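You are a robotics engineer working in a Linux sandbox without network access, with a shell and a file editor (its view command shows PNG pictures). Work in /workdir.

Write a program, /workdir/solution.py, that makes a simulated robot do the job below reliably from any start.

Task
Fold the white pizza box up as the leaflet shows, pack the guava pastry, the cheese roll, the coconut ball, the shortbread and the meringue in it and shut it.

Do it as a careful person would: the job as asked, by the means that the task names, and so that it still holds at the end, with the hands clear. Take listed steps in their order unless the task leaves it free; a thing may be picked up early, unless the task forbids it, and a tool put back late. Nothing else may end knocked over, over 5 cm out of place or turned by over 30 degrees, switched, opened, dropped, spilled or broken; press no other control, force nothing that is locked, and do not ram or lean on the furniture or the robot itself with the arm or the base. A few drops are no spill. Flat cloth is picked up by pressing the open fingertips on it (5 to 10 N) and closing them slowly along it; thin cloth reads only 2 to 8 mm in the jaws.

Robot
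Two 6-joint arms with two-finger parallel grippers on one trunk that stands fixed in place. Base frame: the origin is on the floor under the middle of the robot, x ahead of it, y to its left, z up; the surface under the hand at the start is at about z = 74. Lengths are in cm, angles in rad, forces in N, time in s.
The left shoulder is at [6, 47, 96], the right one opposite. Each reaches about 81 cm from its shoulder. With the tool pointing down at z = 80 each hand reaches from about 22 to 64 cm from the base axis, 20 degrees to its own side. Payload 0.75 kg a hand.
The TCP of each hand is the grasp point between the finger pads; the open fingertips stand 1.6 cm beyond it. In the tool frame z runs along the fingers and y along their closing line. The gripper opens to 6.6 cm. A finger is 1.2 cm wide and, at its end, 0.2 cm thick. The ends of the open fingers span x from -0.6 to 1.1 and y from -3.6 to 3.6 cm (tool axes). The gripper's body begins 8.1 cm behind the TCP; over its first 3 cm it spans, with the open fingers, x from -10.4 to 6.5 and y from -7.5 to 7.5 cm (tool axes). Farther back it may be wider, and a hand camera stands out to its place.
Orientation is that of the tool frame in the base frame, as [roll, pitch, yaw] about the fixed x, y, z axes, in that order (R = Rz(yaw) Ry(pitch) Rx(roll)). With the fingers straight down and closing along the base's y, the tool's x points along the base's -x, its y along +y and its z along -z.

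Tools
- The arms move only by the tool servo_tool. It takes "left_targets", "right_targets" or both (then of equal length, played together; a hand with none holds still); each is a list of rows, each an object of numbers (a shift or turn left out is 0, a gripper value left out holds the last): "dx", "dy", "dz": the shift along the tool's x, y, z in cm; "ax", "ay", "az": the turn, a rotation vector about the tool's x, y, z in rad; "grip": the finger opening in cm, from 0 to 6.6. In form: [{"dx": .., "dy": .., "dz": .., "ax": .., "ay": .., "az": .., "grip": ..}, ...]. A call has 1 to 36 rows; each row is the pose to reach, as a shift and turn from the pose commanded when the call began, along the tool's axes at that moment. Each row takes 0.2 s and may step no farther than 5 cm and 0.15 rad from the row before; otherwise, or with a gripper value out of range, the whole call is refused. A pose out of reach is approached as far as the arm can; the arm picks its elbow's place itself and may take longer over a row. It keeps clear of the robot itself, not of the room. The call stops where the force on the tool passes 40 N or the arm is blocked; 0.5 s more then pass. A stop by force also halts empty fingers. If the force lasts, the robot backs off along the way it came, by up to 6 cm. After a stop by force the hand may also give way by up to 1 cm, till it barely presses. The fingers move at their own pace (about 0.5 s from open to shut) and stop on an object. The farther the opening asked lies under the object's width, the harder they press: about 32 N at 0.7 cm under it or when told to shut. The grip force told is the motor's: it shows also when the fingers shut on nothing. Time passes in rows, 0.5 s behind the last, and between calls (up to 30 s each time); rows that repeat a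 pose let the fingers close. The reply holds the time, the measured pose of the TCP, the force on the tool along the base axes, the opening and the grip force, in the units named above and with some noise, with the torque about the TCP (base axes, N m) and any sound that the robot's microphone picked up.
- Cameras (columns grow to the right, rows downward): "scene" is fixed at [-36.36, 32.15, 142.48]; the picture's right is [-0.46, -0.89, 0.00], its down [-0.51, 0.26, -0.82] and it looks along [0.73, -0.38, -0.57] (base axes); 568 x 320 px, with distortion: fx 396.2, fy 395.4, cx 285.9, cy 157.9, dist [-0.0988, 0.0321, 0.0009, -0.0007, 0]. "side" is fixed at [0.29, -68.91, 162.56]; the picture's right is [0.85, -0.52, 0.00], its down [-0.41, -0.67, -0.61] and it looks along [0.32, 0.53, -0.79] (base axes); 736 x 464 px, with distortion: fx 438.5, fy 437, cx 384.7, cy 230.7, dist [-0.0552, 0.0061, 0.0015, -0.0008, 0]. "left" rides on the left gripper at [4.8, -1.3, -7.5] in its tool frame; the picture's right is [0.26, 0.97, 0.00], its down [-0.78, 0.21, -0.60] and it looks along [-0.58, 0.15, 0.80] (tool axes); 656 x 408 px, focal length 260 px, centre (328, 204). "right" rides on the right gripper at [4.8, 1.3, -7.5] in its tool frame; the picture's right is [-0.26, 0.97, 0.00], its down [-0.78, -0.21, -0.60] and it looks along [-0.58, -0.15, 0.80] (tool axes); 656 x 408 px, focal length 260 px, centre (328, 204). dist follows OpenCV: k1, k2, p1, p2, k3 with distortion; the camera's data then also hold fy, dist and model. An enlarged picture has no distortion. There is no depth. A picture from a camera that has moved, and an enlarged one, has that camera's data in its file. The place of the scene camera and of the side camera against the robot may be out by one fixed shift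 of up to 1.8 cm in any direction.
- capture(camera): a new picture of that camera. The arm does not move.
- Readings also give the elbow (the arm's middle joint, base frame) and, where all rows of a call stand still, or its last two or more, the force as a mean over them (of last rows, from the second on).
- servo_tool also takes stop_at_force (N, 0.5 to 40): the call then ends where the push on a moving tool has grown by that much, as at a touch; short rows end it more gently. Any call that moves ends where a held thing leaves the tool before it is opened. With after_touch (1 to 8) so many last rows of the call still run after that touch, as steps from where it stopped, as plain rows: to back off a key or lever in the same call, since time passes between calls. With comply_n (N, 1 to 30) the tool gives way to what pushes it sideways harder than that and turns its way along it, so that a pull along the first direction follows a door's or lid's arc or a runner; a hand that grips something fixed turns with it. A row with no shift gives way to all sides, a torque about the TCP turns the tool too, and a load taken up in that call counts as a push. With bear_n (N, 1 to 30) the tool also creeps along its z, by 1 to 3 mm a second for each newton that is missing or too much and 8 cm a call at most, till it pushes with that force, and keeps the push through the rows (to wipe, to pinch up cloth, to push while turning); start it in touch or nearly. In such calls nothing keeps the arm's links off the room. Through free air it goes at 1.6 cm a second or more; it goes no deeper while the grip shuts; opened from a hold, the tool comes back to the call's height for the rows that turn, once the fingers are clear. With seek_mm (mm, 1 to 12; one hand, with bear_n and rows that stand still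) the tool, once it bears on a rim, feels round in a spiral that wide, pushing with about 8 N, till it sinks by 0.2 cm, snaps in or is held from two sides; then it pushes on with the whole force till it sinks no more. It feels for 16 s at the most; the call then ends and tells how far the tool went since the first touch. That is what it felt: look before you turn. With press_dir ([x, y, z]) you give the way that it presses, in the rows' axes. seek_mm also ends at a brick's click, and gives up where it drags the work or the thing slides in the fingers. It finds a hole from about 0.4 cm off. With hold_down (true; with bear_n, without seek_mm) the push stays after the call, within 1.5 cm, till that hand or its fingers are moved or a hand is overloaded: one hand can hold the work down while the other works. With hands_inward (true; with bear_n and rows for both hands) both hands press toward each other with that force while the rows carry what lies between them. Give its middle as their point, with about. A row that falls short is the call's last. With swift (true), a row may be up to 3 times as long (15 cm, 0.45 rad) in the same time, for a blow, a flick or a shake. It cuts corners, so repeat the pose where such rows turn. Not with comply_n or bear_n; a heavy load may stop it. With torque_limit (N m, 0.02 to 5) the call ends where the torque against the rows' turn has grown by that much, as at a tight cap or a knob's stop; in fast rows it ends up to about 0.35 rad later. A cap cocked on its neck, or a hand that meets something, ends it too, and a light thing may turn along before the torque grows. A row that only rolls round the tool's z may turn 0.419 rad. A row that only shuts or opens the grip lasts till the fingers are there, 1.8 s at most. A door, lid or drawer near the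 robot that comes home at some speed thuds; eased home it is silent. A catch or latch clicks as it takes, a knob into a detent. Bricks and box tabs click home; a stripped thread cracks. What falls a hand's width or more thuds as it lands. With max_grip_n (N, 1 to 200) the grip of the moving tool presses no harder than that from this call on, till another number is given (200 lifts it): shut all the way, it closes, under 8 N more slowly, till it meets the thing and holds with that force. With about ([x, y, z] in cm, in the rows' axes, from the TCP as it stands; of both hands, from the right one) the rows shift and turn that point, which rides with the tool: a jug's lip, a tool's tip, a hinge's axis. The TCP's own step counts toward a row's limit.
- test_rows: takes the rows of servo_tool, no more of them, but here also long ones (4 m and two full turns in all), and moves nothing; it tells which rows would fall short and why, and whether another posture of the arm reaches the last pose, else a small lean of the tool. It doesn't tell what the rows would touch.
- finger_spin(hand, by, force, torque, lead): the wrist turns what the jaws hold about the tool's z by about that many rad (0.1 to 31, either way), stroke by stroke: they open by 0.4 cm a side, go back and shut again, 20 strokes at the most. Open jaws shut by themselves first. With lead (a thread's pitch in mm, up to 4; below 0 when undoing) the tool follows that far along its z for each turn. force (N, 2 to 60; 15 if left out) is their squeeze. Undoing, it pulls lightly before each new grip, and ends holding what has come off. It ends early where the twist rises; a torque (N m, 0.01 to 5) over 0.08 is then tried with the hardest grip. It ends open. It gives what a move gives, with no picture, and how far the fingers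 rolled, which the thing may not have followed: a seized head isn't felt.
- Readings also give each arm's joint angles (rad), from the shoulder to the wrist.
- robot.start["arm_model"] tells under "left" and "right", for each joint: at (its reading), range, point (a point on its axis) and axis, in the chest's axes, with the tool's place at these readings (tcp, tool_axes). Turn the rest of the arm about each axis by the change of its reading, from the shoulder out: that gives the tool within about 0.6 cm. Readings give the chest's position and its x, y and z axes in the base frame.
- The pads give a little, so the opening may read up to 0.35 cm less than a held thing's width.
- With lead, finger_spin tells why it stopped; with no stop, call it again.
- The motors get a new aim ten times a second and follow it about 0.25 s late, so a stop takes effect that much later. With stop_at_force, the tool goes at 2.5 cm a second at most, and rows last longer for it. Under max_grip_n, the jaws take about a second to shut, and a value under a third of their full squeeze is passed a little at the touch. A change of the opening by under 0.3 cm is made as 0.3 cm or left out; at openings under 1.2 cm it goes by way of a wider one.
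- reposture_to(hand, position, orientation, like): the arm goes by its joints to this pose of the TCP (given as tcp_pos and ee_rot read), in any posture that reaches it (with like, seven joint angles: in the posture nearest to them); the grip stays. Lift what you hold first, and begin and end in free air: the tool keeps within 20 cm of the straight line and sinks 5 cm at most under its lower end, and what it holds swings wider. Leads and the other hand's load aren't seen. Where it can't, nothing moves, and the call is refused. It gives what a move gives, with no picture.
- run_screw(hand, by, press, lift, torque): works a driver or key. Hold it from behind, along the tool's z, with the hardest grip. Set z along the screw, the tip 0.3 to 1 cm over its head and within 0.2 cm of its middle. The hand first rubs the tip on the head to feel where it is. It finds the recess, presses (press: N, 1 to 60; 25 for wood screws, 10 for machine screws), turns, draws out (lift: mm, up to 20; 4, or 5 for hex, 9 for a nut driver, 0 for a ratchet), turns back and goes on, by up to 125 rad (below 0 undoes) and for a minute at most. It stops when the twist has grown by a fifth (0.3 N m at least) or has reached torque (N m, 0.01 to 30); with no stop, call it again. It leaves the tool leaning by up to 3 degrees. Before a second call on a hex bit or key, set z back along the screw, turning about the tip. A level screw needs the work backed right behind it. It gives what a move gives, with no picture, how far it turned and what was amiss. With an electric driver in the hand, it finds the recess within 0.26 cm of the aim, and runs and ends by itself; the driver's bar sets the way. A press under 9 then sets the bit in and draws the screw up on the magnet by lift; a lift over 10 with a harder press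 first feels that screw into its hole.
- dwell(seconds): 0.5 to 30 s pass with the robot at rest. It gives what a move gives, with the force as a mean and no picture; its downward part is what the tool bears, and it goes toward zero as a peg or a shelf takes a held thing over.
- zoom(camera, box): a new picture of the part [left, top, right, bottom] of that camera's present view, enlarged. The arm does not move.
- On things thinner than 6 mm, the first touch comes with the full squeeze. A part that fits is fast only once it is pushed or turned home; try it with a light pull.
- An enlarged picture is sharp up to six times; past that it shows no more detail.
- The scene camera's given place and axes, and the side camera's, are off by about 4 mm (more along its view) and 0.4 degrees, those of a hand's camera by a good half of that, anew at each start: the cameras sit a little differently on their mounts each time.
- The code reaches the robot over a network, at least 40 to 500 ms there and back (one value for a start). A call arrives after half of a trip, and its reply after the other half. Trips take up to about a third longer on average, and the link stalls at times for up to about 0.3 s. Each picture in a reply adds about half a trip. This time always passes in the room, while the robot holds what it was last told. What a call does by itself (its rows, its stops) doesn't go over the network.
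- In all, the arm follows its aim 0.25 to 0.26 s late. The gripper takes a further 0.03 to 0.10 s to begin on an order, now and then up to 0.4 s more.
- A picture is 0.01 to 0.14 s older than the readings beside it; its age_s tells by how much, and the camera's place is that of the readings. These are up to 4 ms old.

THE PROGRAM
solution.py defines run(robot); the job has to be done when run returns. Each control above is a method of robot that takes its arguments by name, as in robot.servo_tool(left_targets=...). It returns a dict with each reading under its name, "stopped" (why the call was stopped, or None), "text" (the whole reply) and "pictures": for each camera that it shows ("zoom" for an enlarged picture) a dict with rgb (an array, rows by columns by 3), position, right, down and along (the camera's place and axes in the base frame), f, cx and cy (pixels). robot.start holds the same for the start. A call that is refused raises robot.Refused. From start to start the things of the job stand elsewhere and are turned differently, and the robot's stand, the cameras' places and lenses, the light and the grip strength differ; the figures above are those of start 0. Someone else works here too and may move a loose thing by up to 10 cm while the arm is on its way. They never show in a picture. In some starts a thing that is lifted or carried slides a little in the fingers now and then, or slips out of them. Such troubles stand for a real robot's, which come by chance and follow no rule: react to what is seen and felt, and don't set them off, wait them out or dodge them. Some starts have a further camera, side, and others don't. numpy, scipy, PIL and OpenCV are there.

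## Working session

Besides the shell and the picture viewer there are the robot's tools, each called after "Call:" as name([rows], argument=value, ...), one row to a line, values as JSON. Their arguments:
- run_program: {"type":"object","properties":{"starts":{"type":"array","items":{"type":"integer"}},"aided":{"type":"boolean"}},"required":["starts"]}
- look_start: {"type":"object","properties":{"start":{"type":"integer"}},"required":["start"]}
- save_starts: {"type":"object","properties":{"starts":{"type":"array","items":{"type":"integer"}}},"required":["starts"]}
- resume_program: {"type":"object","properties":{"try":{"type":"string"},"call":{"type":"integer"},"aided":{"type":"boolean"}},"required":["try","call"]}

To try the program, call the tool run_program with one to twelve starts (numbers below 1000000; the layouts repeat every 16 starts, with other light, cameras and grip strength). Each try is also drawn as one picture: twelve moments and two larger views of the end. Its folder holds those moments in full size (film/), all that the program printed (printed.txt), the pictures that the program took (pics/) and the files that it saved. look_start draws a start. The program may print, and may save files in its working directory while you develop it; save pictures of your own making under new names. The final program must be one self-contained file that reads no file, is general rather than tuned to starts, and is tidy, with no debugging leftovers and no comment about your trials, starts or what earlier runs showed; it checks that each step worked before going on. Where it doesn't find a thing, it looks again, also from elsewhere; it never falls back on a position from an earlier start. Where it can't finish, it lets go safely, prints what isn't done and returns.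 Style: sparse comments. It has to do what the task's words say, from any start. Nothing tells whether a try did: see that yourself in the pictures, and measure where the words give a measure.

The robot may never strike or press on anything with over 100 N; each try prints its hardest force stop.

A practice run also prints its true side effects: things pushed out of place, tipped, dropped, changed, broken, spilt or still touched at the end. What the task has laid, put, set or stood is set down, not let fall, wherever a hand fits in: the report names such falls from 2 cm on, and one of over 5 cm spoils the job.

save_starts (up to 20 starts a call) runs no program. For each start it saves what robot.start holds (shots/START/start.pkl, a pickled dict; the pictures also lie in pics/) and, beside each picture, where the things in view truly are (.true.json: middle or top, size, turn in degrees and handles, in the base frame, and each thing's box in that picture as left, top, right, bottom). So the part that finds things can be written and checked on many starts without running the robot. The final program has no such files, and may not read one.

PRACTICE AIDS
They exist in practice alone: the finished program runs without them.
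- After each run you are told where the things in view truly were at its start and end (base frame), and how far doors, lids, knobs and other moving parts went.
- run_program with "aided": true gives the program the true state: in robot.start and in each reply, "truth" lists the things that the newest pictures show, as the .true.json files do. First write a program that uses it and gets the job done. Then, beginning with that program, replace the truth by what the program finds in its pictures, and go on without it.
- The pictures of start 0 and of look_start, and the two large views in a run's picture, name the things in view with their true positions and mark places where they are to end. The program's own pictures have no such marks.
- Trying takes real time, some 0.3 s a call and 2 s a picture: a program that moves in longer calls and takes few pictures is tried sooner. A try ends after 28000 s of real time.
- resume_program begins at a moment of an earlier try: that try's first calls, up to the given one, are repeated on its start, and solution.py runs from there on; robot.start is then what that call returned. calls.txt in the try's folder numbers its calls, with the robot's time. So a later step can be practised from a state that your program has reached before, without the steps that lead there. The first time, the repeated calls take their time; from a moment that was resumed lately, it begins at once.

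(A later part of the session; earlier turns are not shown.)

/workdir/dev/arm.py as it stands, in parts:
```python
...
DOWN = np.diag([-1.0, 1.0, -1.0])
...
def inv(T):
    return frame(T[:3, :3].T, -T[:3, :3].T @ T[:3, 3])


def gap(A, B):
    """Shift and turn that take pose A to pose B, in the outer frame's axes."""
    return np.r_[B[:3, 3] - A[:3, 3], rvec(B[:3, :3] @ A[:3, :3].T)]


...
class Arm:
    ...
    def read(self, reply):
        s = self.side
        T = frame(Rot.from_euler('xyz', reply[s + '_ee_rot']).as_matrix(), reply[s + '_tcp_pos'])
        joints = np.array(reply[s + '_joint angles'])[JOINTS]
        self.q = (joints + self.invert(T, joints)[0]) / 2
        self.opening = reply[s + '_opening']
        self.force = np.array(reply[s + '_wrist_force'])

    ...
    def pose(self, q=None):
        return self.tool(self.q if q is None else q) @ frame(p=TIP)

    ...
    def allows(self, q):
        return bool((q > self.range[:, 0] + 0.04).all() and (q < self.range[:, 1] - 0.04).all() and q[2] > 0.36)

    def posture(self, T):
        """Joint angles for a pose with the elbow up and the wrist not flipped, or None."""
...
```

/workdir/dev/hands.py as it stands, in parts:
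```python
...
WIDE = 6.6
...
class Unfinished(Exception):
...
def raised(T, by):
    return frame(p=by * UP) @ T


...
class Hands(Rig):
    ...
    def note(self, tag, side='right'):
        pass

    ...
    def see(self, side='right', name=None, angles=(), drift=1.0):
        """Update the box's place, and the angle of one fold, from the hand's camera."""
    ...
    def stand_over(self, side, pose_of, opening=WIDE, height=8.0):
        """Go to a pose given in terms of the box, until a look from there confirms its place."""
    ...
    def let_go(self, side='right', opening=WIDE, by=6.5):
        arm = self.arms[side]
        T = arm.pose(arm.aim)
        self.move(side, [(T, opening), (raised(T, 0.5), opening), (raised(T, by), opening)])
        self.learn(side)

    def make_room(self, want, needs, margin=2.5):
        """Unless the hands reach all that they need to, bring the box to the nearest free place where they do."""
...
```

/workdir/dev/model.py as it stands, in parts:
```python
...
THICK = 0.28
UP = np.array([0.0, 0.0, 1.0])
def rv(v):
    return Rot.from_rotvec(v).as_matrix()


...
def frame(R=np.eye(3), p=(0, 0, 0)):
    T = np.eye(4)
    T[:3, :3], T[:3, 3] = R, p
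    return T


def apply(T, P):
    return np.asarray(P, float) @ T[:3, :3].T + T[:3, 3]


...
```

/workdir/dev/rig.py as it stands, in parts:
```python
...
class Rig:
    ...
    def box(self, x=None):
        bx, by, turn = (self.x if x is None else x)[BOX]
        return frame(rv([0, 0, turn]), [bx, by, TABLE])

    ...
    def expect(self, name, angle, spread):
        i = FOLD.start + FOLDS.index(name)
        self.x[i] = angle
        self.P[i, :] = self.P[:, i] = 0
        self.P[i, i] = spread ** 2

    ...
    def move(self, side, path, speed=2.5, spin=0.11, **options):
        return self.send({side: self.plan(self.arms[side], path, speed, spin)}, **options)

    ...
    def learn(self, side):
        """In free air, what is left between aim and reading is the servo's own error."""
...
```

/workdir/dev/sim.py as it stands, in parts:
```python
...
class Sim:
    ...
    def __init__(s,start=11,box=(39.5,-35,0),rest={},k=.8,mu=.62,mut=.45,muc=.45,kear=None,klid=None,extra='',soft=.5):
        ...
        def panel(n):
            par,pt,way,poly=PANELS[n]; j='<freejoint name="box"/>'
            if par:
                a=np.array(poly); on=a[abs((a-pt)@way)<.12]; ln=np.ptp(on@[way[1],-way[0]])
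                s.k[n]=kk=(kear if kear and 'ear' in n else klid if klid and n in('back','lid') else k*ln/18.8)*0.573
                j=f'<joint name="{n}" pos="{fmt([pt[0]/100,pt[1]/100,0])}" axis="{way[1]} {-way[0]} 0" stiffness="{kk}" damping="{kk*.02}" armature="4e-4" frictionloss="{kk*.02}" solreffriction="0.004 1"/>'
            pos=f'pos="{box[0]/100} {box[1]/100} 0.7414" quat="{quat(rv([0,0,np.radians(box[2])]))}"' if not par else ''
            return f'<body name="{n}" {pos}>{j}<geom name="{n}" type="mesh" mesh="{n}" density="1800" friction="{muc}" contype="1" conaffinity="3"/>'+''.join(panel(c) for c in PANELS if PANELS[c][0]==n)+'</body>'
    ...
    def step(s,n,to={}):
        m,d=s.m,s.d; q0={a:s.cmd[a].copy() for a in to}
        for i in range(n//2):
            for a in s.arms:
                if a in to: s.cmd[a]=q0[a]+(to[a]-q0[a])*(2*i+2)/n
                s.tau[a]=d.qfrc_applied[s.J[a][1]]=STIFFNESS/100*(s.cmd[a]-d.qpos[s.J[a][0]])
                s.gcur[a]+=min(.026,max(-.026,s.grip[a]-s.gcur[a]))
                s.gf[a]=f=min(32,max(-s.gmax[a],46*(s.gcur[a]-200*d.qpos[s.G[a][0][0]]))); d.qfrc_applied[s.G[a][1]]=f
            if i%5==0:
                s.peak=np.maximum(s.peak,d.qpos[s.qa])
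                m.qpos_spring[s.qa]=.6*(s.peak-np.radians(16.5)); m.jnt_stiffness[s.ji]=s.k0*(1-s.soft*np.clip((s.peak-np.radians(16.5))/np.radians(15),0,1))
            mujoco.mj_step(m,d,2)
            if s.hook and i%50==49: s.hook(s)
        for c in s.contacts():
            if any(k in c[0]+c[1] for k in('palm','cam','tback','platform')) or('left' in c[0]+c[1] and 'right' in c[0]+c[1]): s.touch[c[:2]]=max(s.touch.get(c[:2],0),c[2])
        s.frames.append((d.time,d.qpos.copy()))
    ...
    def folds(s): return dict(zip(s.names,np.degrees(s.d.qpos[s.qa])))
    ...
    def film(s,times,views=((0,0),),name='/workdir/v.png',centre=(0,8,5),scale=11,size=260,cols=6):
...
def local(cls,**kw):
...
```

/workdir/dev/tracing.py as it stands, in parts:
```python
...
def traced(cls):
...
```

```bash
cd /workdir
python - <<'E'
p='/workdir/dev/sim.py'; s=open(p).read()
s=s.replace('''armature="4e-4" frictionloss''','''armature="4e-4" range="-.6 2.356" frictionloss''')
s=s.replace("s.peak=np.maximum(s.peak,d.qpos[s.qa])","s.peak=np.maximum(s.peak,np.minimum(2.36,d.qpos[s.qa]))")
open(p,'w').write(s)
E
cat > dev/fold.py <<'E'
from hands import *

# name: (middle of the stroke on the crease, way out, panels that rise together)
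FLAPS = {'side+': ((11.15, 0), (1, 0), ['side+']), 'side-': ((-11.15, 0), (-1, 0), ['side-']),
         'wing+': ((10.65, -25), (1, 0), ['wing+']), 'wing-': ((-10.65, -25), (-1, 0), ['wing-']),
         'flap': ((0, -32.78), (0, -1), ['flap']), 'top': ((0, 14.45), (0, 1), ['top', 'inner']),
         'front': ((0, 9.65), (0, 1), ['front', 'top', 'inner'])}
LENGTH = {'side': 4.8, 'wing': 4.05, 'flap': 4.12, 'front': 4.8, 'top': 0.69, 'inner': 4.58}
BENCH = (41.0, -29.0)
FLARE = 0.094
ELASTIC, SET = 16.5, 0.6


def turn2(degrees):
    c, s = np.cos(np.radians(degrees)), np.sin(np.radians(degrees))
    return np.array([[c, -s], [s, c]])


def outer_face(chain):
    """Points along the lower face of hinged panels, given as (name, fold) from the first crease on."""
    root, angle, out = np.zeros(2), 0.0, []
    for name, fold in chain:
        angle, length = angle + max(fold, 0), LENGTH[name.strip('+-')]
        out.append(root + np.c_[np.linspace(0, length, 50), np.full(50, -THICK / 2)] @ turn2(angle).T)
        root = root + turn2(angle)[:, 0] * length
    return np.vstack(out)


def span(chain, depth=0.0, tilt=0.0):
    """Opening at which the outer finger meets a flap while the inner tip stands behind its crease."""
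    a, b = ((outer_face(chain) + [depth + 0.2, -THICK / 2]) @ turn2(tilt)).T
    return (a - FLARE * b)[b >= min(-0.3, b.max() - 0.01)].max() - 0.2


class Stance:
    """Hand poses astride a crease, with the inner fingertip on the panel behind it."""

    def __init__(self, box, point, way, yaw=None, lean=0.0):
        self.box, self.point, self.way = box, np.array([*point, THICK]), np.array([*way, 0.0])
        self.yaw = (0 if way[1] else np.pi / 2) if yaw is None else yaw
        self.lean = lean

    def __call__(self, depth, tilt, opening, lift=0.0, down=0.0, inward=0.0, share=0.0, grip=None):
        lean = np.radians(self.lean) * np.clip((tilt - 5) / 20, 0, 1)
        R = rv(np.cross(self.way, UP) * np.radians(tilt))
        half = R @ self.way * (opening / 2 + 0.2)
        foot = self.point - (depth + 0.2) * self.way + (lift + 0.4 * abs(lean)) * UP
        T = frame(R @ rv(self.way * lean) @ rv(UP * self.yaw) @ DOWN, foot + half)
        force = self.box[:3, :3] @ (-down * UP - inward * self.way)
        return (self.box @ T, opening if grip is None else grip,
                np.r_[force, np.cross(self.box[:3, :3] @ half * (share - 1), force)])

    def depth(self, arm):
        """How far behind the crease the inner fingertip stands."""
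        tips = apply(inv(self.box) @ arm.pose(), [[0, s * (arm.opening / 2 + 0.2), 0] for s in (1, -1)])
        return ((self.point - tips) @ self.way).max() - 0.2


class Folder(Hands):
    def chain(self, name, more=0.0):
        return [(n, self.folds[n] + more * (n == name)) for n in FLAPS[name][2]]

    def angle(self, name):
        return max(0.0, self.folds[name] + self.folds['inner'] * (name == 'top'))

    def stance(self, name, box=None):
        """A stance whose sideways lean keeps the wrist from straightening as the hand tilts."""
        best, arm = (-1, None), self.arms['right']
        for lean in (0, 15, -15):
            S = Stance(self.box() if box is None else box, *FLAPS[name][:2], lean=lean)
            postures = [arm.posture(S(2, tilt, 4)[0]) for tilt in (20, 27, 34, 41, 50)]
            bend = min(0 if q is None else min(q[4], 0.42) for q in postures)
            if bend > best[0] + 0.02:
                best = bend, S
            if bend > 0.4:
                break
        return best[1]

    def step_off(self, S, path, depth):
        """Open and straighten the hand while it still holds the card down, then lift it."""
        if self.move('right', path + [S(depth, 0, WIDE, lift=0.5), S(depth, 0, WIDE, lift=7)], 2.5, 0.11):
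            self.learn('right')
        else:
            self.let_go()

    def pry(self, name):
        """Pinch a low flap's edge against the card behind its crease, and tilt the hand to raise it.

        Gives the least and the most that it may have been bent to."""
        S, arm, rest = self.stance(name), self.arms['right'], self.angle(name)
        reach = span(self.chain(name))
        if rest < 7 and name != 'front':
            d, tilt = WIDE - reach + 0.5, -2.6
            path = [S(d - 1.5, -5, WIDE, lift=1.2), S(d - 1.5, -5, WIDE, lift=0.35),
                    S(d - 1.5, -5, WIDE, lift=0.3, down=2, share=2),
                    S(d - 0.1, -5, WIDE, lift=0.3, down=2, inward=2, share=2), S(d, tilt, WIDE, down=20, inward=3, share=1)]
            stages = ((11, (2, 6, 10, 14)), (6, (19, 24, 30)), (4, (36, 42, 48)))
        else:
            d, tilt = WIDE - 0.5 - reach, -1
            path = [S(d, tilt, WIDE, lift=1.2), S(d, tilt, WIDE, lift=0.1), S(d, tilt, WIDE, down=21, inward=3)]
            stages = ((6, (4, 9, 14, 19, 24)), (4, (30, 36, 42, 48)))
        ok = self.move('right', path, 1.5)
        self.note('press')
        w = min(WIDE, reach + d)
        ok = ok and self.move('right', [S(d - 0.3 * (tilt < -2), tilt, w, down=22, inward=4, grip=w - 1.5)], max_grip_n=stages[0][0])
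        self.note('close')
        held = tried = 0
        for force, tilts in stages:
            if not ok or arm.opening < arm.grip + 0.3:
                break
            held, w, d = tried, arm.opening, S.depth(arm)
            ok = self.move('right', [S(d, t, w - (t - tilt) * (t + tilt + 2 * rest) / 3000, down=22, inward=4, grip=max(0, w - 2.6))
                                     for t in tilts], 1.0, 0.09, max_grip_n=force)
            tilt = tried = tilts[-1]
            self.note('tilt')
        else:
            held = tried if ok and arm.opening > arm.grip + 0.3 else held
        if ok:
            self.step_off(S, [S(d, tilt * 0.6, min(WIDE, arm.opening + 1), down=14), S(d, 0, WIDE, down=14)], d)
        else:
            self.let_go()
        return rest + held, rest + 1.7 * tried

    def sweep(self, name, top):
        """Close the outer finger on a raised flap, whose edge slides up it as the flap bends over."""
        S, rest = self.stance(name), self.angle(name)
        d = min(3.6, WIDE - 0.5 - span(self.chain(name)))

        def at(angle, slack=0.0, **push):
            tilt = np.clip(angle - 80, 0, 48) if name != 'front' else np.clip(angle - 45, 0, 42)
            return S(d, tilt, np.clip(span(self.chain(name, angle - rest), d, tilt) + slack, 0, WIDE), **push)

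        angles = np.linspace(rest, top, int((top - rest) / 7) + 2)
        ok = self.move('right', [S(d, 0, WIDE, lift=1.2), S(d, 0, WIDE, lift=0.1), S(d, 0, WIDE, down=19, inward=3)]
                       + [at(a, down=20, inward=4) for a in angles], 2, 0.11, max_grip_n=12)
        self.note(f'sweep {d:.1f} {top:.0f}')
        if ok:
            self.step_off(S, [at(a, 0.2, down=15) for a in np.linspace(top, top - 50, 4)[1:]] + [S(d, 0, WIDE, down=12)], d)
        else:
            self.let_go()
        return top - 30, top + 5

    def flatten(self, last=1.9):
        """Lay the raised inner wall over toward the front wall, which bends both of its creases."""
        S = self.stance('top')
        d = min(4.7, WIDE - 0.4 - span(self.chain('top')))
        arc = [(20, 6.3), (35, 5.5), (45, 4.0), (45, 3.0), (45, last)]
        ok = self.move('right', [S(d, 0, WIDE, lift=1.2), S(d, 0, WIDE, lift=0.1), S(d, 0, WIDE, down=19, inward=3)]
                       + [S(d, *p, down=20, inward=3) for p in arc], 2, 0.11, max_grip_n=15)
        self.note(f'flatten {d:.1f}')
        if ok:
            self.step_off(S, [S(d, *p, down=15) for p in arc[-2::-1]] + [S(d, 0, WIDE, down=12)], d)
        else:
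            self.let_go()

    def crease(self, name, enough, top=133):
        """Bend a flap again and again until it stays up at the angle wanted."""
        def needs(box):
            S, d = self.stance(name, box), WIDE - span(self.chain(name))
            first = S(d - 1, -5, WIDE) if self.angle(name) < 7 else S(min(3.6, d - 0.5), -1, WIDE)
            return [('right', first[0]), ('right', raised(first[0], 7)), ('right', S(2, 34, 4)[0]), ('right', S(2, 50, 2)[0])]

        def over():
            return Stance(self.box(), *FLAPS[name][:2])(1.8, 0, WIDE, lift=7)[0]

        for _ in range(9):
            if self.angle(name) >= enough:
                return
            if not self.make_room(BENCH, needs):
                raise Unfinished(f'there is no room to fold the {name}')
            if np.linalg.norm(gap(over(), self.arms['right'].pose()) * [1, 1, 0.5, 9, 9, 9]) > 3.5:
                self.stand_over('right', over)
                continue
            before = self.angle(name)
            peaks = self.pry(name) if before < 30 else self.sweep(name, top)
            low, high = np.maximum(before, SET * (np.array(peaks) - ELASTIC))
            self.note('up')
            self.see('right', name, np.linspace(low, high + 2, int((high - low) / 7) + 2), 1.3)
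        raise Unfinished(f'the {name} does not stay up')

    def tuck_ear(self, name):
        """With one fingertip planted inside the corner, swing the other round it, taking the ear along."""
        sx, sy = (1 if name[-1] == '+' else -1), (1 if name[0] == 'f' else -1)

        def at(box, swing, opening, **more):
            way = (sx * np.sin(np.radians(swing)), sy * np.cos(np.radians(swing)))
            return Stance(box, (sx * 9.8, sy * 5.7), way, -np.radians(swing) * sx * sy)(0, 5, opening, **more)

        arc = ((40, 6.6), (20, 6.0), (0, 5.2), (-20, 4.2), (-32, 3.2), (-38, 2.3))
        for _ in range(4):
            if self.folds[name] > 55:
                return
            if not self.make_room(BENCH, lambda box: [('right', at(box, *p)[0]) for p in arc[::5]]):
                raise Unfinished(f'there is no room to fold the {name}')
            self.stand_over('right', lambda: at(self.box(), *arc[0], lift=7)[0])
            B, before = self.box(), self.folds[name]
            ok = self.move('right', [at(B, *arc[0], lift=1), at(B, *arc[0], lift=0.1)] + [at(B, *p, down=18) for p in arc[:1] + arc], 2, 0.11, max_grip_n=200)
            self.note('ear')
            if ok and self.move('right', [at(B, *arc[-2], down=16), at(B, -10, 5.5, down=14), at(B, -10, 5.5, lift=0.7), at(B, -10, WIDE, lift=7)], 2.5, 0.125):
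                self.learn('right')
            else:
                self.let_go()
            side = 'side' + name[-1]
            self.expect(side, min(self.folds[side], 67), 2)
            self.see('right', name, [64, 52, 40, before])
        raise Unfinished(f'the {name} does not stay in')
E
sed -i 's/ and q\[2\] > 0.36)/ and q[2] > 0.36 and q[4] > 0.17)/' dev/arm.py
cat > exp/t6.py <<'E'
import sys; sys.path[:0]=['/workdir/dev']
import dbg,sim,time
from tracing import *
from fold import *
s,g=sim.local(traced(Folder),box=(41,-29,0),rest={'side+':67,'side-':67,'fear+':62,'fear-':62,'bear+':62,'bear-':62})
g.crease('top',60); g.note('done'); T0=s.d.time
g.flatten(); g.see(); g.note('done'); T1=s.d.time
g.crease('front',40,90); print(s.touch)
s.film(list(np.linspace(T0+2,T1,12))+list(np.linspace(T1+2,s.d.time,12)),centre=(0,10,5),scale=12,size=260,cols=6)
E
time python exp/t6.py | cut -c1-220 | sed 's/bear[+-]=6.//g'
```

```text
press     #2 t5 r (-0.1 19.7 0.0) (-0.1 13.1 0.3) e(-0.1 0.5 0.0) F(13 18 22) w6.63/1 box(41.0 -29.0 0.0 0.0 0.0) side+=67 side-=67 fear+=62 fear-=62  
close     #3 t6 r (-0.1 19.7 0.0) (-0.1 13.1 0.3) e(-0.1 0.2 0.0) F(-12 -7 24) w6.61/11 box(41.0 -29.0 0.0 0.0 0.0) side+=67 side-=67 fear+=62 fear-=62  
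tilt      #4 t7 r (-0.1 19.4 1.9) (-0.1 13.1 0.3) e(-0.1 -0.0 -0.0) F(11 14 18) w6.47/11 box(41.0 -29.0 0.0 0.0 0.0) top=11 inner=11 side+=67 side-=67 fear+=62 fear-=62  
tilt      #5 t9 r (-0.1 18.5 3.5) (-0.1 13.1 0.4) e(-0.1 0.0 -0.0) F(11 12 17) w6.20/6 box(41.0 -29.0 0.0 0.0 0.0) top=26 inner=16 side+=67 side-=67 fear+=62 fear-=62  
tilt      #6 t10 r (-0.1 17.0 4.7) (-0.1 13.1 0.4) e(-0.1 0.0 0.0) F(4 7 27) w5.79/4 box(41.0 -29.0 0.0 0.0 0.0) top=49 inner=15 side+=67 side-=67 fear+=62 fear-=62  
up        #7 t15 r (-0.0 19.8 7.4) (-0.0 13.2 7.4) e(-0.0 0.0 0.2) F(-3 -4 -5) w6.60/0 box(41.0 -29.1 0.1 0.0 0.0) top=19 side+=67 side-=67 fear+=62 fear-=62  
press     #8 t17 r (-0.1 19.7 0.1) (-0.1 13.1 0.3) e(-0.1 -0.2 -0.0) F(2 5 28) w6.59/0 box(41.0 -29.1 0.1 0.0 0.0) top=19 side+=67 side-=67 fear+=62 fear-=62  
close     #9 t18 r (-0.1 19.3 0.1) (-0.1 13.1 0.3) e(-0.1 -0.1 -0.0) F(8 13 25) w6.19/6 box(41.0 -29.1 0.1 0.0 0.0) top=19 side+=67 side-=67 fear+=62 fear-=62  
tilt      #10 t20 r (-0.1 18.3 2.7) (-0.1 13.1 0.4) e(-0.1 0.0 -0.0) F(10 12 19) w5.66/6 box(41.0 -29.1 0.1 0.0 0.0) top=42 inner=11 side+=67 side-=67 fear+=62 fear-=62  
tilt      #11 t22 r (-0.1 15.1 2.6) (-0.1 13.1 0.4) e(-0.1 -0.6 -0.7) F(5 6 20) w2.97/0 box(41.0 -29.1 0.1 0.0 0.0) top=57 inner=58 side+=67 side-=67 fear+=62 fear-=62  
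up        #12 t27 r (0.0 19.8 7.3) (0.0 13.2 7.3) e(0.0 0.0 0.0) F(-3 -4 -5) w6.60/0 box(40.9 -29.2 0.2 0.0 0.0) top=27 inner=26 side+=67 side-=67 fear+=62 fear-=62  
sweep 3.0 133 #13 t33 r (-0.1 13.0 2.3) (-0.1 11.3 0.4) e(-0.1 -0.1 -0.0) F(3 5 26) w2.47/0 box(40.9 -29.3 0.2 0.0 0.0) top=79 inner=63 side+=67 side-=67 fear+=76 fear-=76  
up        #14 t37 r (0.0 18.1 7.3) (0.0 11.5 7.3) e(0.0 0.0 0.0) F(-3 -3 -5) w6.60/0 box(40.9 -29.5 0.3 0.0 0.0) top=38 inner=29 side+=67 side-=67 fear+=63 fear-=63  
done      #14 t37 r (0.1 18.3 7.3) (0.1 11.7 7.3) e(0.0 0.0 0.0) F(-3 -3 -5) w6.60/0 box(40.9 -29.5 0.3 0.0 0.0) top=38 inner=29 side+=67 side-=67 fear+=63 fear-=63  
flatten 4.2 #15 t42 r (-0.3 11.6 1.7) (-0.3 10.3 0.4) e(-0.3 0.1 -0.0) F(2 5 26) w1.85/0 box(40.8 -29.8 0.5 0.0 0.0) top=88 inner=76 side+=67 side-=67 fear+=82 fear-=82  
done      #16 t47 r (0.1 17.2 7.3) (0.1 10.6 7.3) e(-0.0 0.0 0.0) F(-3 -3 -5) w6.60/0 box(40.8 -29.8 0.5 0.0 0.0) top=45 inner=37 side+=67 side-=67 fear+=64 fear-=64  
press     #17 t49 r (-0.1 15.6 0.1) (-0.1 9.0 0.3) e(-0.1 -0.2 -0.0) F(2 5 29) w6.59/0 box(40.8 -29.8 0.5 0.0 0.0) top=44 inner=37 side+=67 side-=67 fear+=64 fear-=64  
close     #18 t50 r (-0.1 15.0 0.1) (-0.1 9.0 0.3) e(-0.1 -0.2 -0.0) F(6 10 27) w6.01/6 box(40.8 -29.8 0.5 0.0 0.0) top=47 inner=37 side+=67 side-=67 fear+=64 fear-=64  
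tilt      #19 t52 r (-0.1 14.2 2.7) (-0.1 9.0 0.4) e(-0.1 -0.0 -0.0) F(10 10 19) w5.69/6 box(40.8 -29.8 0.5 0.0 0.0) front=28 top=58 inner=37 side+=67 side-=67 fear+=64 fear-=64  
tilt      #20 t54 r (-0.1 12.6 4.4) (-0.1 9.0 0.4) e(-0.1 0.1 0.1) F(3 6 29) w5.39/4 box(40.8 -29.8 0.5 0.0 0.0) front=55 top=58 inner=34 side+=67 side-=67 fear+=82 fear-=82  
up        #21 t59 r (0.0 15.6 7.3) (0.0 9.0 7.3) e(0.0 -0.0 0.0) F(-3 -3 -6) w6.60/0 box(40.8 -29.8 0.5 0.0 0.0) front=24 top=45 inner=37 side+=68 side-=68 fear+=63 fear-=63  
press     #22 t61 r (-0.1 14.5 0.1) (-0.1 7.9 0.3) e(-0.1 -0.2 -0.0) F(2 5 29) w6.59/0 box(40.8 -29.8 0.5 0.0 0.0) front=23 top=45 inner=37 side+=68 side-=68 fear+=63 fear-=63  
close     #23 t62 r (-0.1 13.5 0.1) (-0.1 7.9 0.3) e(-0.1 -0.4 -0.0) F(3 7 29) w5.57/6 box(40.8 -29.8 0.5 0.0 0.0) front=34 top=48 inner=37 side+=68 side-=68 fear+=63 fear-=63  
tilt      #24 t64 r (-0.1 12.0 2.2) (-0.1 7.9 0.4) e(-0.1 -0.2 -0.1) F(10 9 19) w4.49/6 box(40.8 -29.8 0.5 0.0 0.0) front=73 top=39 inner=34 side+=66 side-=66 fear+=86 fear-=86  
tilt      #25 t66 r (-0.1 10.5 3.2) (-0.1 8.0 0.4) e(-0.1 0.2 0.1) F(4 8 28) w3.70/4 box(40.8 -29.8 0.5 0.0 0.0) front=100 top=32 inner=25 side+=70 side-=70 fear+=122 fear-=122  
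up        #26 t70 r (0.0 14.5 7.3) (0.0 7.9 7.3) e(0.0 -0.0 0.0) F(-3 -3 -6) w6.60/0 box(40.7 -29.9 0.6 0.0 0.0) front=50 top=44 inner=34 side+=67 side-=67 fear+=70 fear-=70  
{}
real	0m14.428s
user	0m14.027s
sys	0m0.139s
```

View /workdir/v.png

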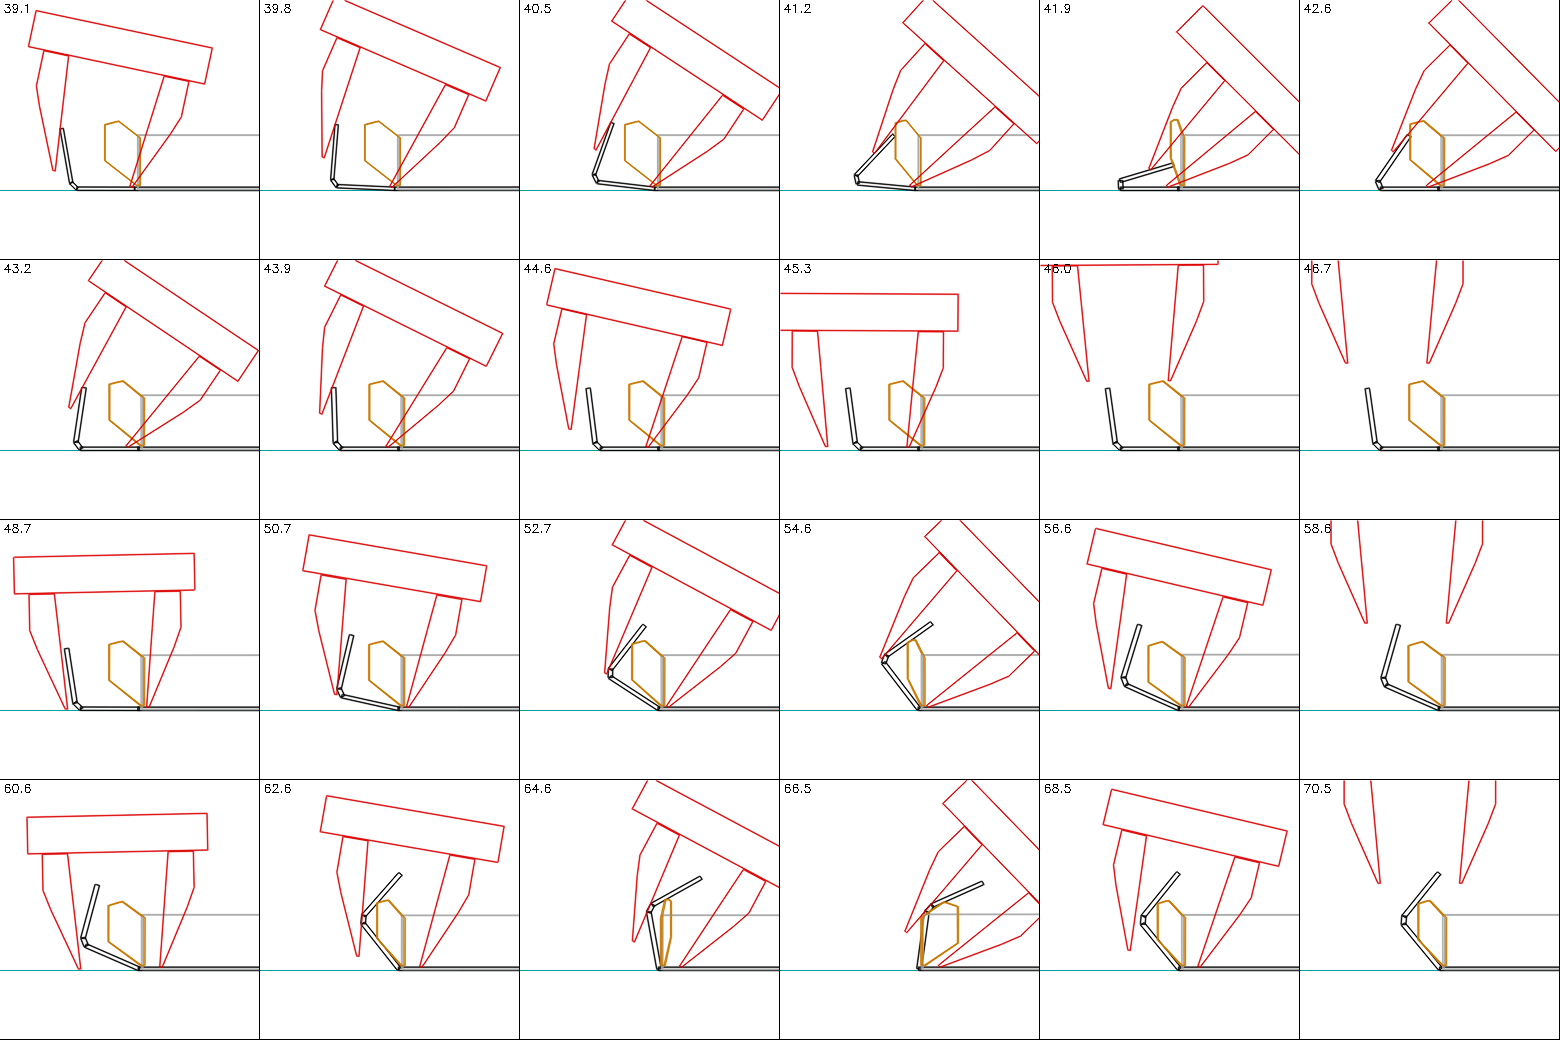

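```bash
cd /workdir; wc -l dev/*.py exp/*.py; cat dev/model.py
```

```text
   20 dev/an1.py
   38 dev/an2.py
   19 dev/an3.py
    9 dev/an4.py
  116 dev/arm.py
   29 dev/base0.py
  112 dev/dbg.py
   42 dev/fingerfit.py
   37 dev/fit0.py
  206 dev/fold.py
  226 dev/hands.py
   20 dev/lay.py
  192 dev/model.py
  292 dev/rig.py
   49 dev/scene.py
   16 dev/sheet.py
  139 dev/sim.py
   23 dev/tracing.py
   29 dev/util.py
   20 exp/ear.py
   13 exp/find.py
   21 exp/pry2.py
   16 exp/reach.py
   28 exp/roll.py
   28 exp/roll2.py
    8 exp/t1.py
   12 exp/t2.py
    8 exp/t3.py
   16 exp/t4.py
   13 exp/t5.py
    9 exp/t6.py
 1806 total
import numpy as np
import cv2
from scipy.spatial.transform import Rotation as Rot

THICK = 0.28
UP = np.array([0.0, 0.0, 1.0])


def rv(v):
    return Rot.from_rotvec(v).as_matrix()


def rvec(R):
    return Rot.from_matrix(R).as_rotvec()


def frame(R=np.eye(3), p=(0, 0, 0)):
    T = np.eye(4)
    T[:3, :3], T[:3, 3] = R, p
    return T


def apply(T, P):
    return np.asarray(P, float) @ T[:3, :3].T + T[:3, 3]


def turn_about(point, vec):
    R = rv(vec)
    return frame(R, np.asarray(point, float) - R @ np.asarray(point, float))


def both(half):
    return half + [(-x, y) for x, y in half[::-1]]


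def make_panels():
    """name: (parent, point on the crease, way the panel lies from it, flat outline)"""
    p = {
        'base': (None, (0, 0), (0, 1), both([(11.15, -9.65), (11.15, 9.65)])),
        'front': ('base', (0, 9.65), (0, 1), both([(11.25, 9.65), (11.25, 14.45)])),
        'top': ('front', (0, 14.45), (0, 1), both([(10.87, 14.45), (10.85, 15.14)])),
        'inner': ('top', (0, 15.14), (0, 1), both([(10.85, 15.14), (10.55, 19.72)])),
        'back': ('base', (0, -9.65), (0, -1), both([(11.15, -14.45), (11.15, -9.65)])),
        'lid': ('back', (0, -14.45), (0, -1), both([(10.7, -32.78), (10.7, -14.45)])),
        'flap': ('lid', (0, -32.78), (0, -1), both([(9.03, -36.9), (10.22, -32.78)])),
    }
    wing = [(10.7, -32.22), (14.7, -30.7), (14.7, -19.55), (13.95, -18.0), (13.1, -16.75),
            (12.25, -15.85), (11.45, -15.3), (10.7, -15.12)]
    front_ear = [(11.45, 9.32), (15.73, 9.32), (15.73, 13.27), (14.7, 15.3), (11.45, 15.3)]
    back_ear = [(11.45, -14.95), (14.75, -14.95), (15.73, -12.95), (15.73, -9.32), (11.45, -9.32)]
    side = [(11.15, -9.38), (15.95, -9.38), (15.95, 9.38), (11.15, 9.38)]
    for s, n in ((1, '+'), (-1, '-')):
        def put(poly):
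            return [(s * x, y) for x, y in poly[::s]]
        p['side' + n] = ('base', (s * 11.15, 0), (s, 0), put(side))
        p['fear' + n] = ('side' + n, (s * 13.6, 9.32), (0, 1), put(front_ear))
        p['bear' + n] = ('side' + n, (s * 13.6, -9.32), (0, -1), put(back_ear))
        p['wing' + n] = ('lid', (s * 10.65, -23.6), (s, 0), put(wing))
    return p


PANELS = make_panels()
SLOTS = [[(s * x, y) for x, y in [(4.34, 8.75), (4.34, 9.2), (7.96, 9.2), (7.96, 8.75)][::s]]
         for s in (1, -1)]


def panel_frames(folds):
    """Where each panel's flat coordinates lie in the box frame, for folds in degrees."""
    F = {'base': frame(p=(0, 0, THICK / 2))}
    for name, (parent, point, way, _) in PANELS.items():
        if parent:
            axis = np.array([way[1], -way[0], 0.0]) * np.radians(folds.get(name, 0.0))
            F[name] = F[parent] @ turn_about((*point, 0), axis)
    return F


def make_prisms():
    out = {}
    for name, (_, _, _, poly) in PANELS.items():
        a = np.array(poly)
        d = np.roll(a, -1, 0) - a
        n = np.c_[d[:, 1], -d[:, 0], 0 * d[:, 0]] / np.linalg.norm(d, axis=1)[:, None]
        out[name] = (np.vstack([UP, -UP, n]), np.r_[THICK / 2, THICK / 2, (n[:, :2] * a).sum(1)])
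    return out


PRISMS = make_prisms()


def cast(F, eye, rays):
    """Depth, panel number and face normal where each ray meets the box."""
    depth = np.full(len(rays), np.inf)
    which = np.full(len(rays), -1)
    face = np.zeros(len(rays), int)
    normal = np.zeros((len(rays), 3))
    for k, (name, (n, d)) in enumerate(PRISMS.items()):
        n = n @ F[name][:3, :3].T
        gap = d + n @ (F[name][:3, 3] - eye)
        rate = rays @ n.T
        t = gap / np.where(abs(rate) < 1e-9, 1e-9, rate)
        entry = np.where(rate < 0, t, -np.inf)
        near, far = entry.max(1), np.where(rate >= 0, t, np.inf).min(1)
        hit = (near < far) & (near > 0) & (near < depth)
        depth[hit], which[hit], face[hit] = near[hit], k, entry.argmax(1)[hit]
        normal[hit] = n[face[hit]]
    return depth, which, face, normal


def make_samples(step=0.45):
    names, pts, outs, slot = [], [], [], []
    polys = [(n, v[3], False) for n, v in PANELS.items()] + [('base', s, True) for s in SLOTS]
    for name, poly, is_slot in polys:
        a = np.array(poly)
        for p, q in zip(a, np.roll(a, -1, 0)):
            length = np.linalg.norm(q - p)
            n = max(1, int(length / step))
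            for u in (np.arange(n) + 0.5) / n:
                names.append(name)
                pts.append([*(p + u * (q - p)), 0])
                outs.append([(q - p)[1] / length, -(q - p)[0] / length, 0])
                slot.append(is_slot)
    index = np.array([list(PANELS).index(n) for n in names])
    return index, np.array(pts), np.array(outs), np.array(slot)


S_PANEL, S_POINT, S_OUT, S_SLOT = make_samples()


class View:
    """A picture with its camera; pose is the camera's frame (right, down, along)."""

    def __init__(self, pic):
        self.rgb = np.asarray(pic['rgb'])
        self.h, self.w = self.rgb.shape[:2]
        self.K = np.array([[pic['f'], 0, pic['cx'] - 0.5],
                           [0, pic.get('fy', pic['f']), pic['cy'] - 0.5], [0, 0, 1.0]])
        self.dist = np.array(pic['dist'] if pic.get('dist') is not None else np.zeros(5), float)
        axes = np.c_[pic['right'], pic['down'], pic['along']]
        self.pose = frame(Rot.from_matrix(axes).as_matrix(), pic['position'])

    def project(self, pose, P):
        Q = (np.asarray(P, float) - pose[:3, 3]) @ pose[:3, :3]
        z = np.maximum(Q[..., 2], 1e-3)
        x, y = Q[..., 0] / z, Q[..., 1] / z
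        k1, k2, p1, p2, k3 = self.dist
        r = np.minimum(x * x + y * y, 2.0)
        g = 1 + r * (k1 + r * (k2 + r * k3))
        x, y = x * g + 2 * p1 * x * y + p2 * (r + 2 * x * x), y * g + p1 * (r + 2 * y * y) + 2 * p2 * x * y
        return np.stack([self.K[0, 2] + self.K[0, 0] * x, self.K[1, 2] + self.K[1, 1] * y], -1)

    def rays(self, pose, uv):
        xy = cv2.undistortPoints(np.asarray(uv, float).reshape(-1, 1, 2), self.K, self.dist)[:, 0]
        d = np.c_[xy, np.ones(len(xy))] @ pose[:3, :3].T
        return d / np.linalg.norm(d, axis=1)[:, None]

    def inside(self, uv, margin=2):
        return ((uv[..., 0] >= margin) & (uv[..., 0] < self.w - 1 - margin)
                & (uv[..., 1] >= margin) & (uv[..., 1] < self.h - 1 - margin))


def place_samples(F, index, local):
    M = np.array([F[n] for n in PANELS])[index]
    return np.einsum('nij,nj->ni', M[:, :3, :3], local) + M[:, :3, 3]


def visible_edges(view, pose, folds):
    """Edge points of the faces that the camera sees: panel, flat place, pixel, normal, kind."""
    F = panel_frames(folds)
    eye = pose[:3, 3]
    facing = np.array([np.sign((eye - F[n][:3, 3]) @ F[n][:3, 2]) for n in PANELS])
    local = S_POINT + np.outer(facing[S_PANEL], UP) * THICK / 2
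    P = place_samples(F, S_PANEL, local)
    uv = view.project(pose, P)
    along = view.project(pose, place_samples(F, S_PANEL, local + 0.05 * np.cross(UP, S_OUT))) - uv
    out = view.project(pose, place_samples(F, S_PANEL, local + 0.05 * S_OUT)) - uv
    n = np.c_[along[:, 1], -along[:, 0]] / (np.linalg.norm(along, axis=1)[:, None] + 1e-9)
    n *= np.sign((n * out).sum(1))[:, None]
    keep = np.flatnonzero(view.inside(uv) & ((P - eye) @ pose[:3, 2] > 2))
    if not len(keep):
        return S_PANEL[keep], local[keep], uv[keep], n[keep], keep
    _, which, face, normal = cast(F, eye, view.rays(pose, uv[keep] - 1.2 * n[keep]))
    d1, _, face1, normal1 = cast(F, eye, view.rays(pose, uv[keep] + 1.2 * n[keep]))
    d2, _, _, _ = cast(F, eye, view.rays(pose, uv[keep] + (2 + view.K[0, 0] * THICK / np.linalg.norm(P[keep] - eye, axis=1))[:, None] * n[keep]))
    own = (which == S_PANEL[keep]) & (face < 2)
    behind = d1 - np.linalg.norm(P[keep] - eye, axis=1)
    free = np.isinf(d1) | ((face1 >= 2) & np.isinf(d2)) | S_SLOT[keep]
    step = (behind > 1.0) | (face1 >= 2)
    bend = (normal * normal1).sum(1) < 0.8
    kind = np.where(free, 0, np.where(step, 1, np.where(bend, 2, -1)))
    ok = own & (kind >= 0)
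    keep = keep[ok]
    return S_PANEL[keep], local[keep], uv[keep], n[keep], kind[ok]
```

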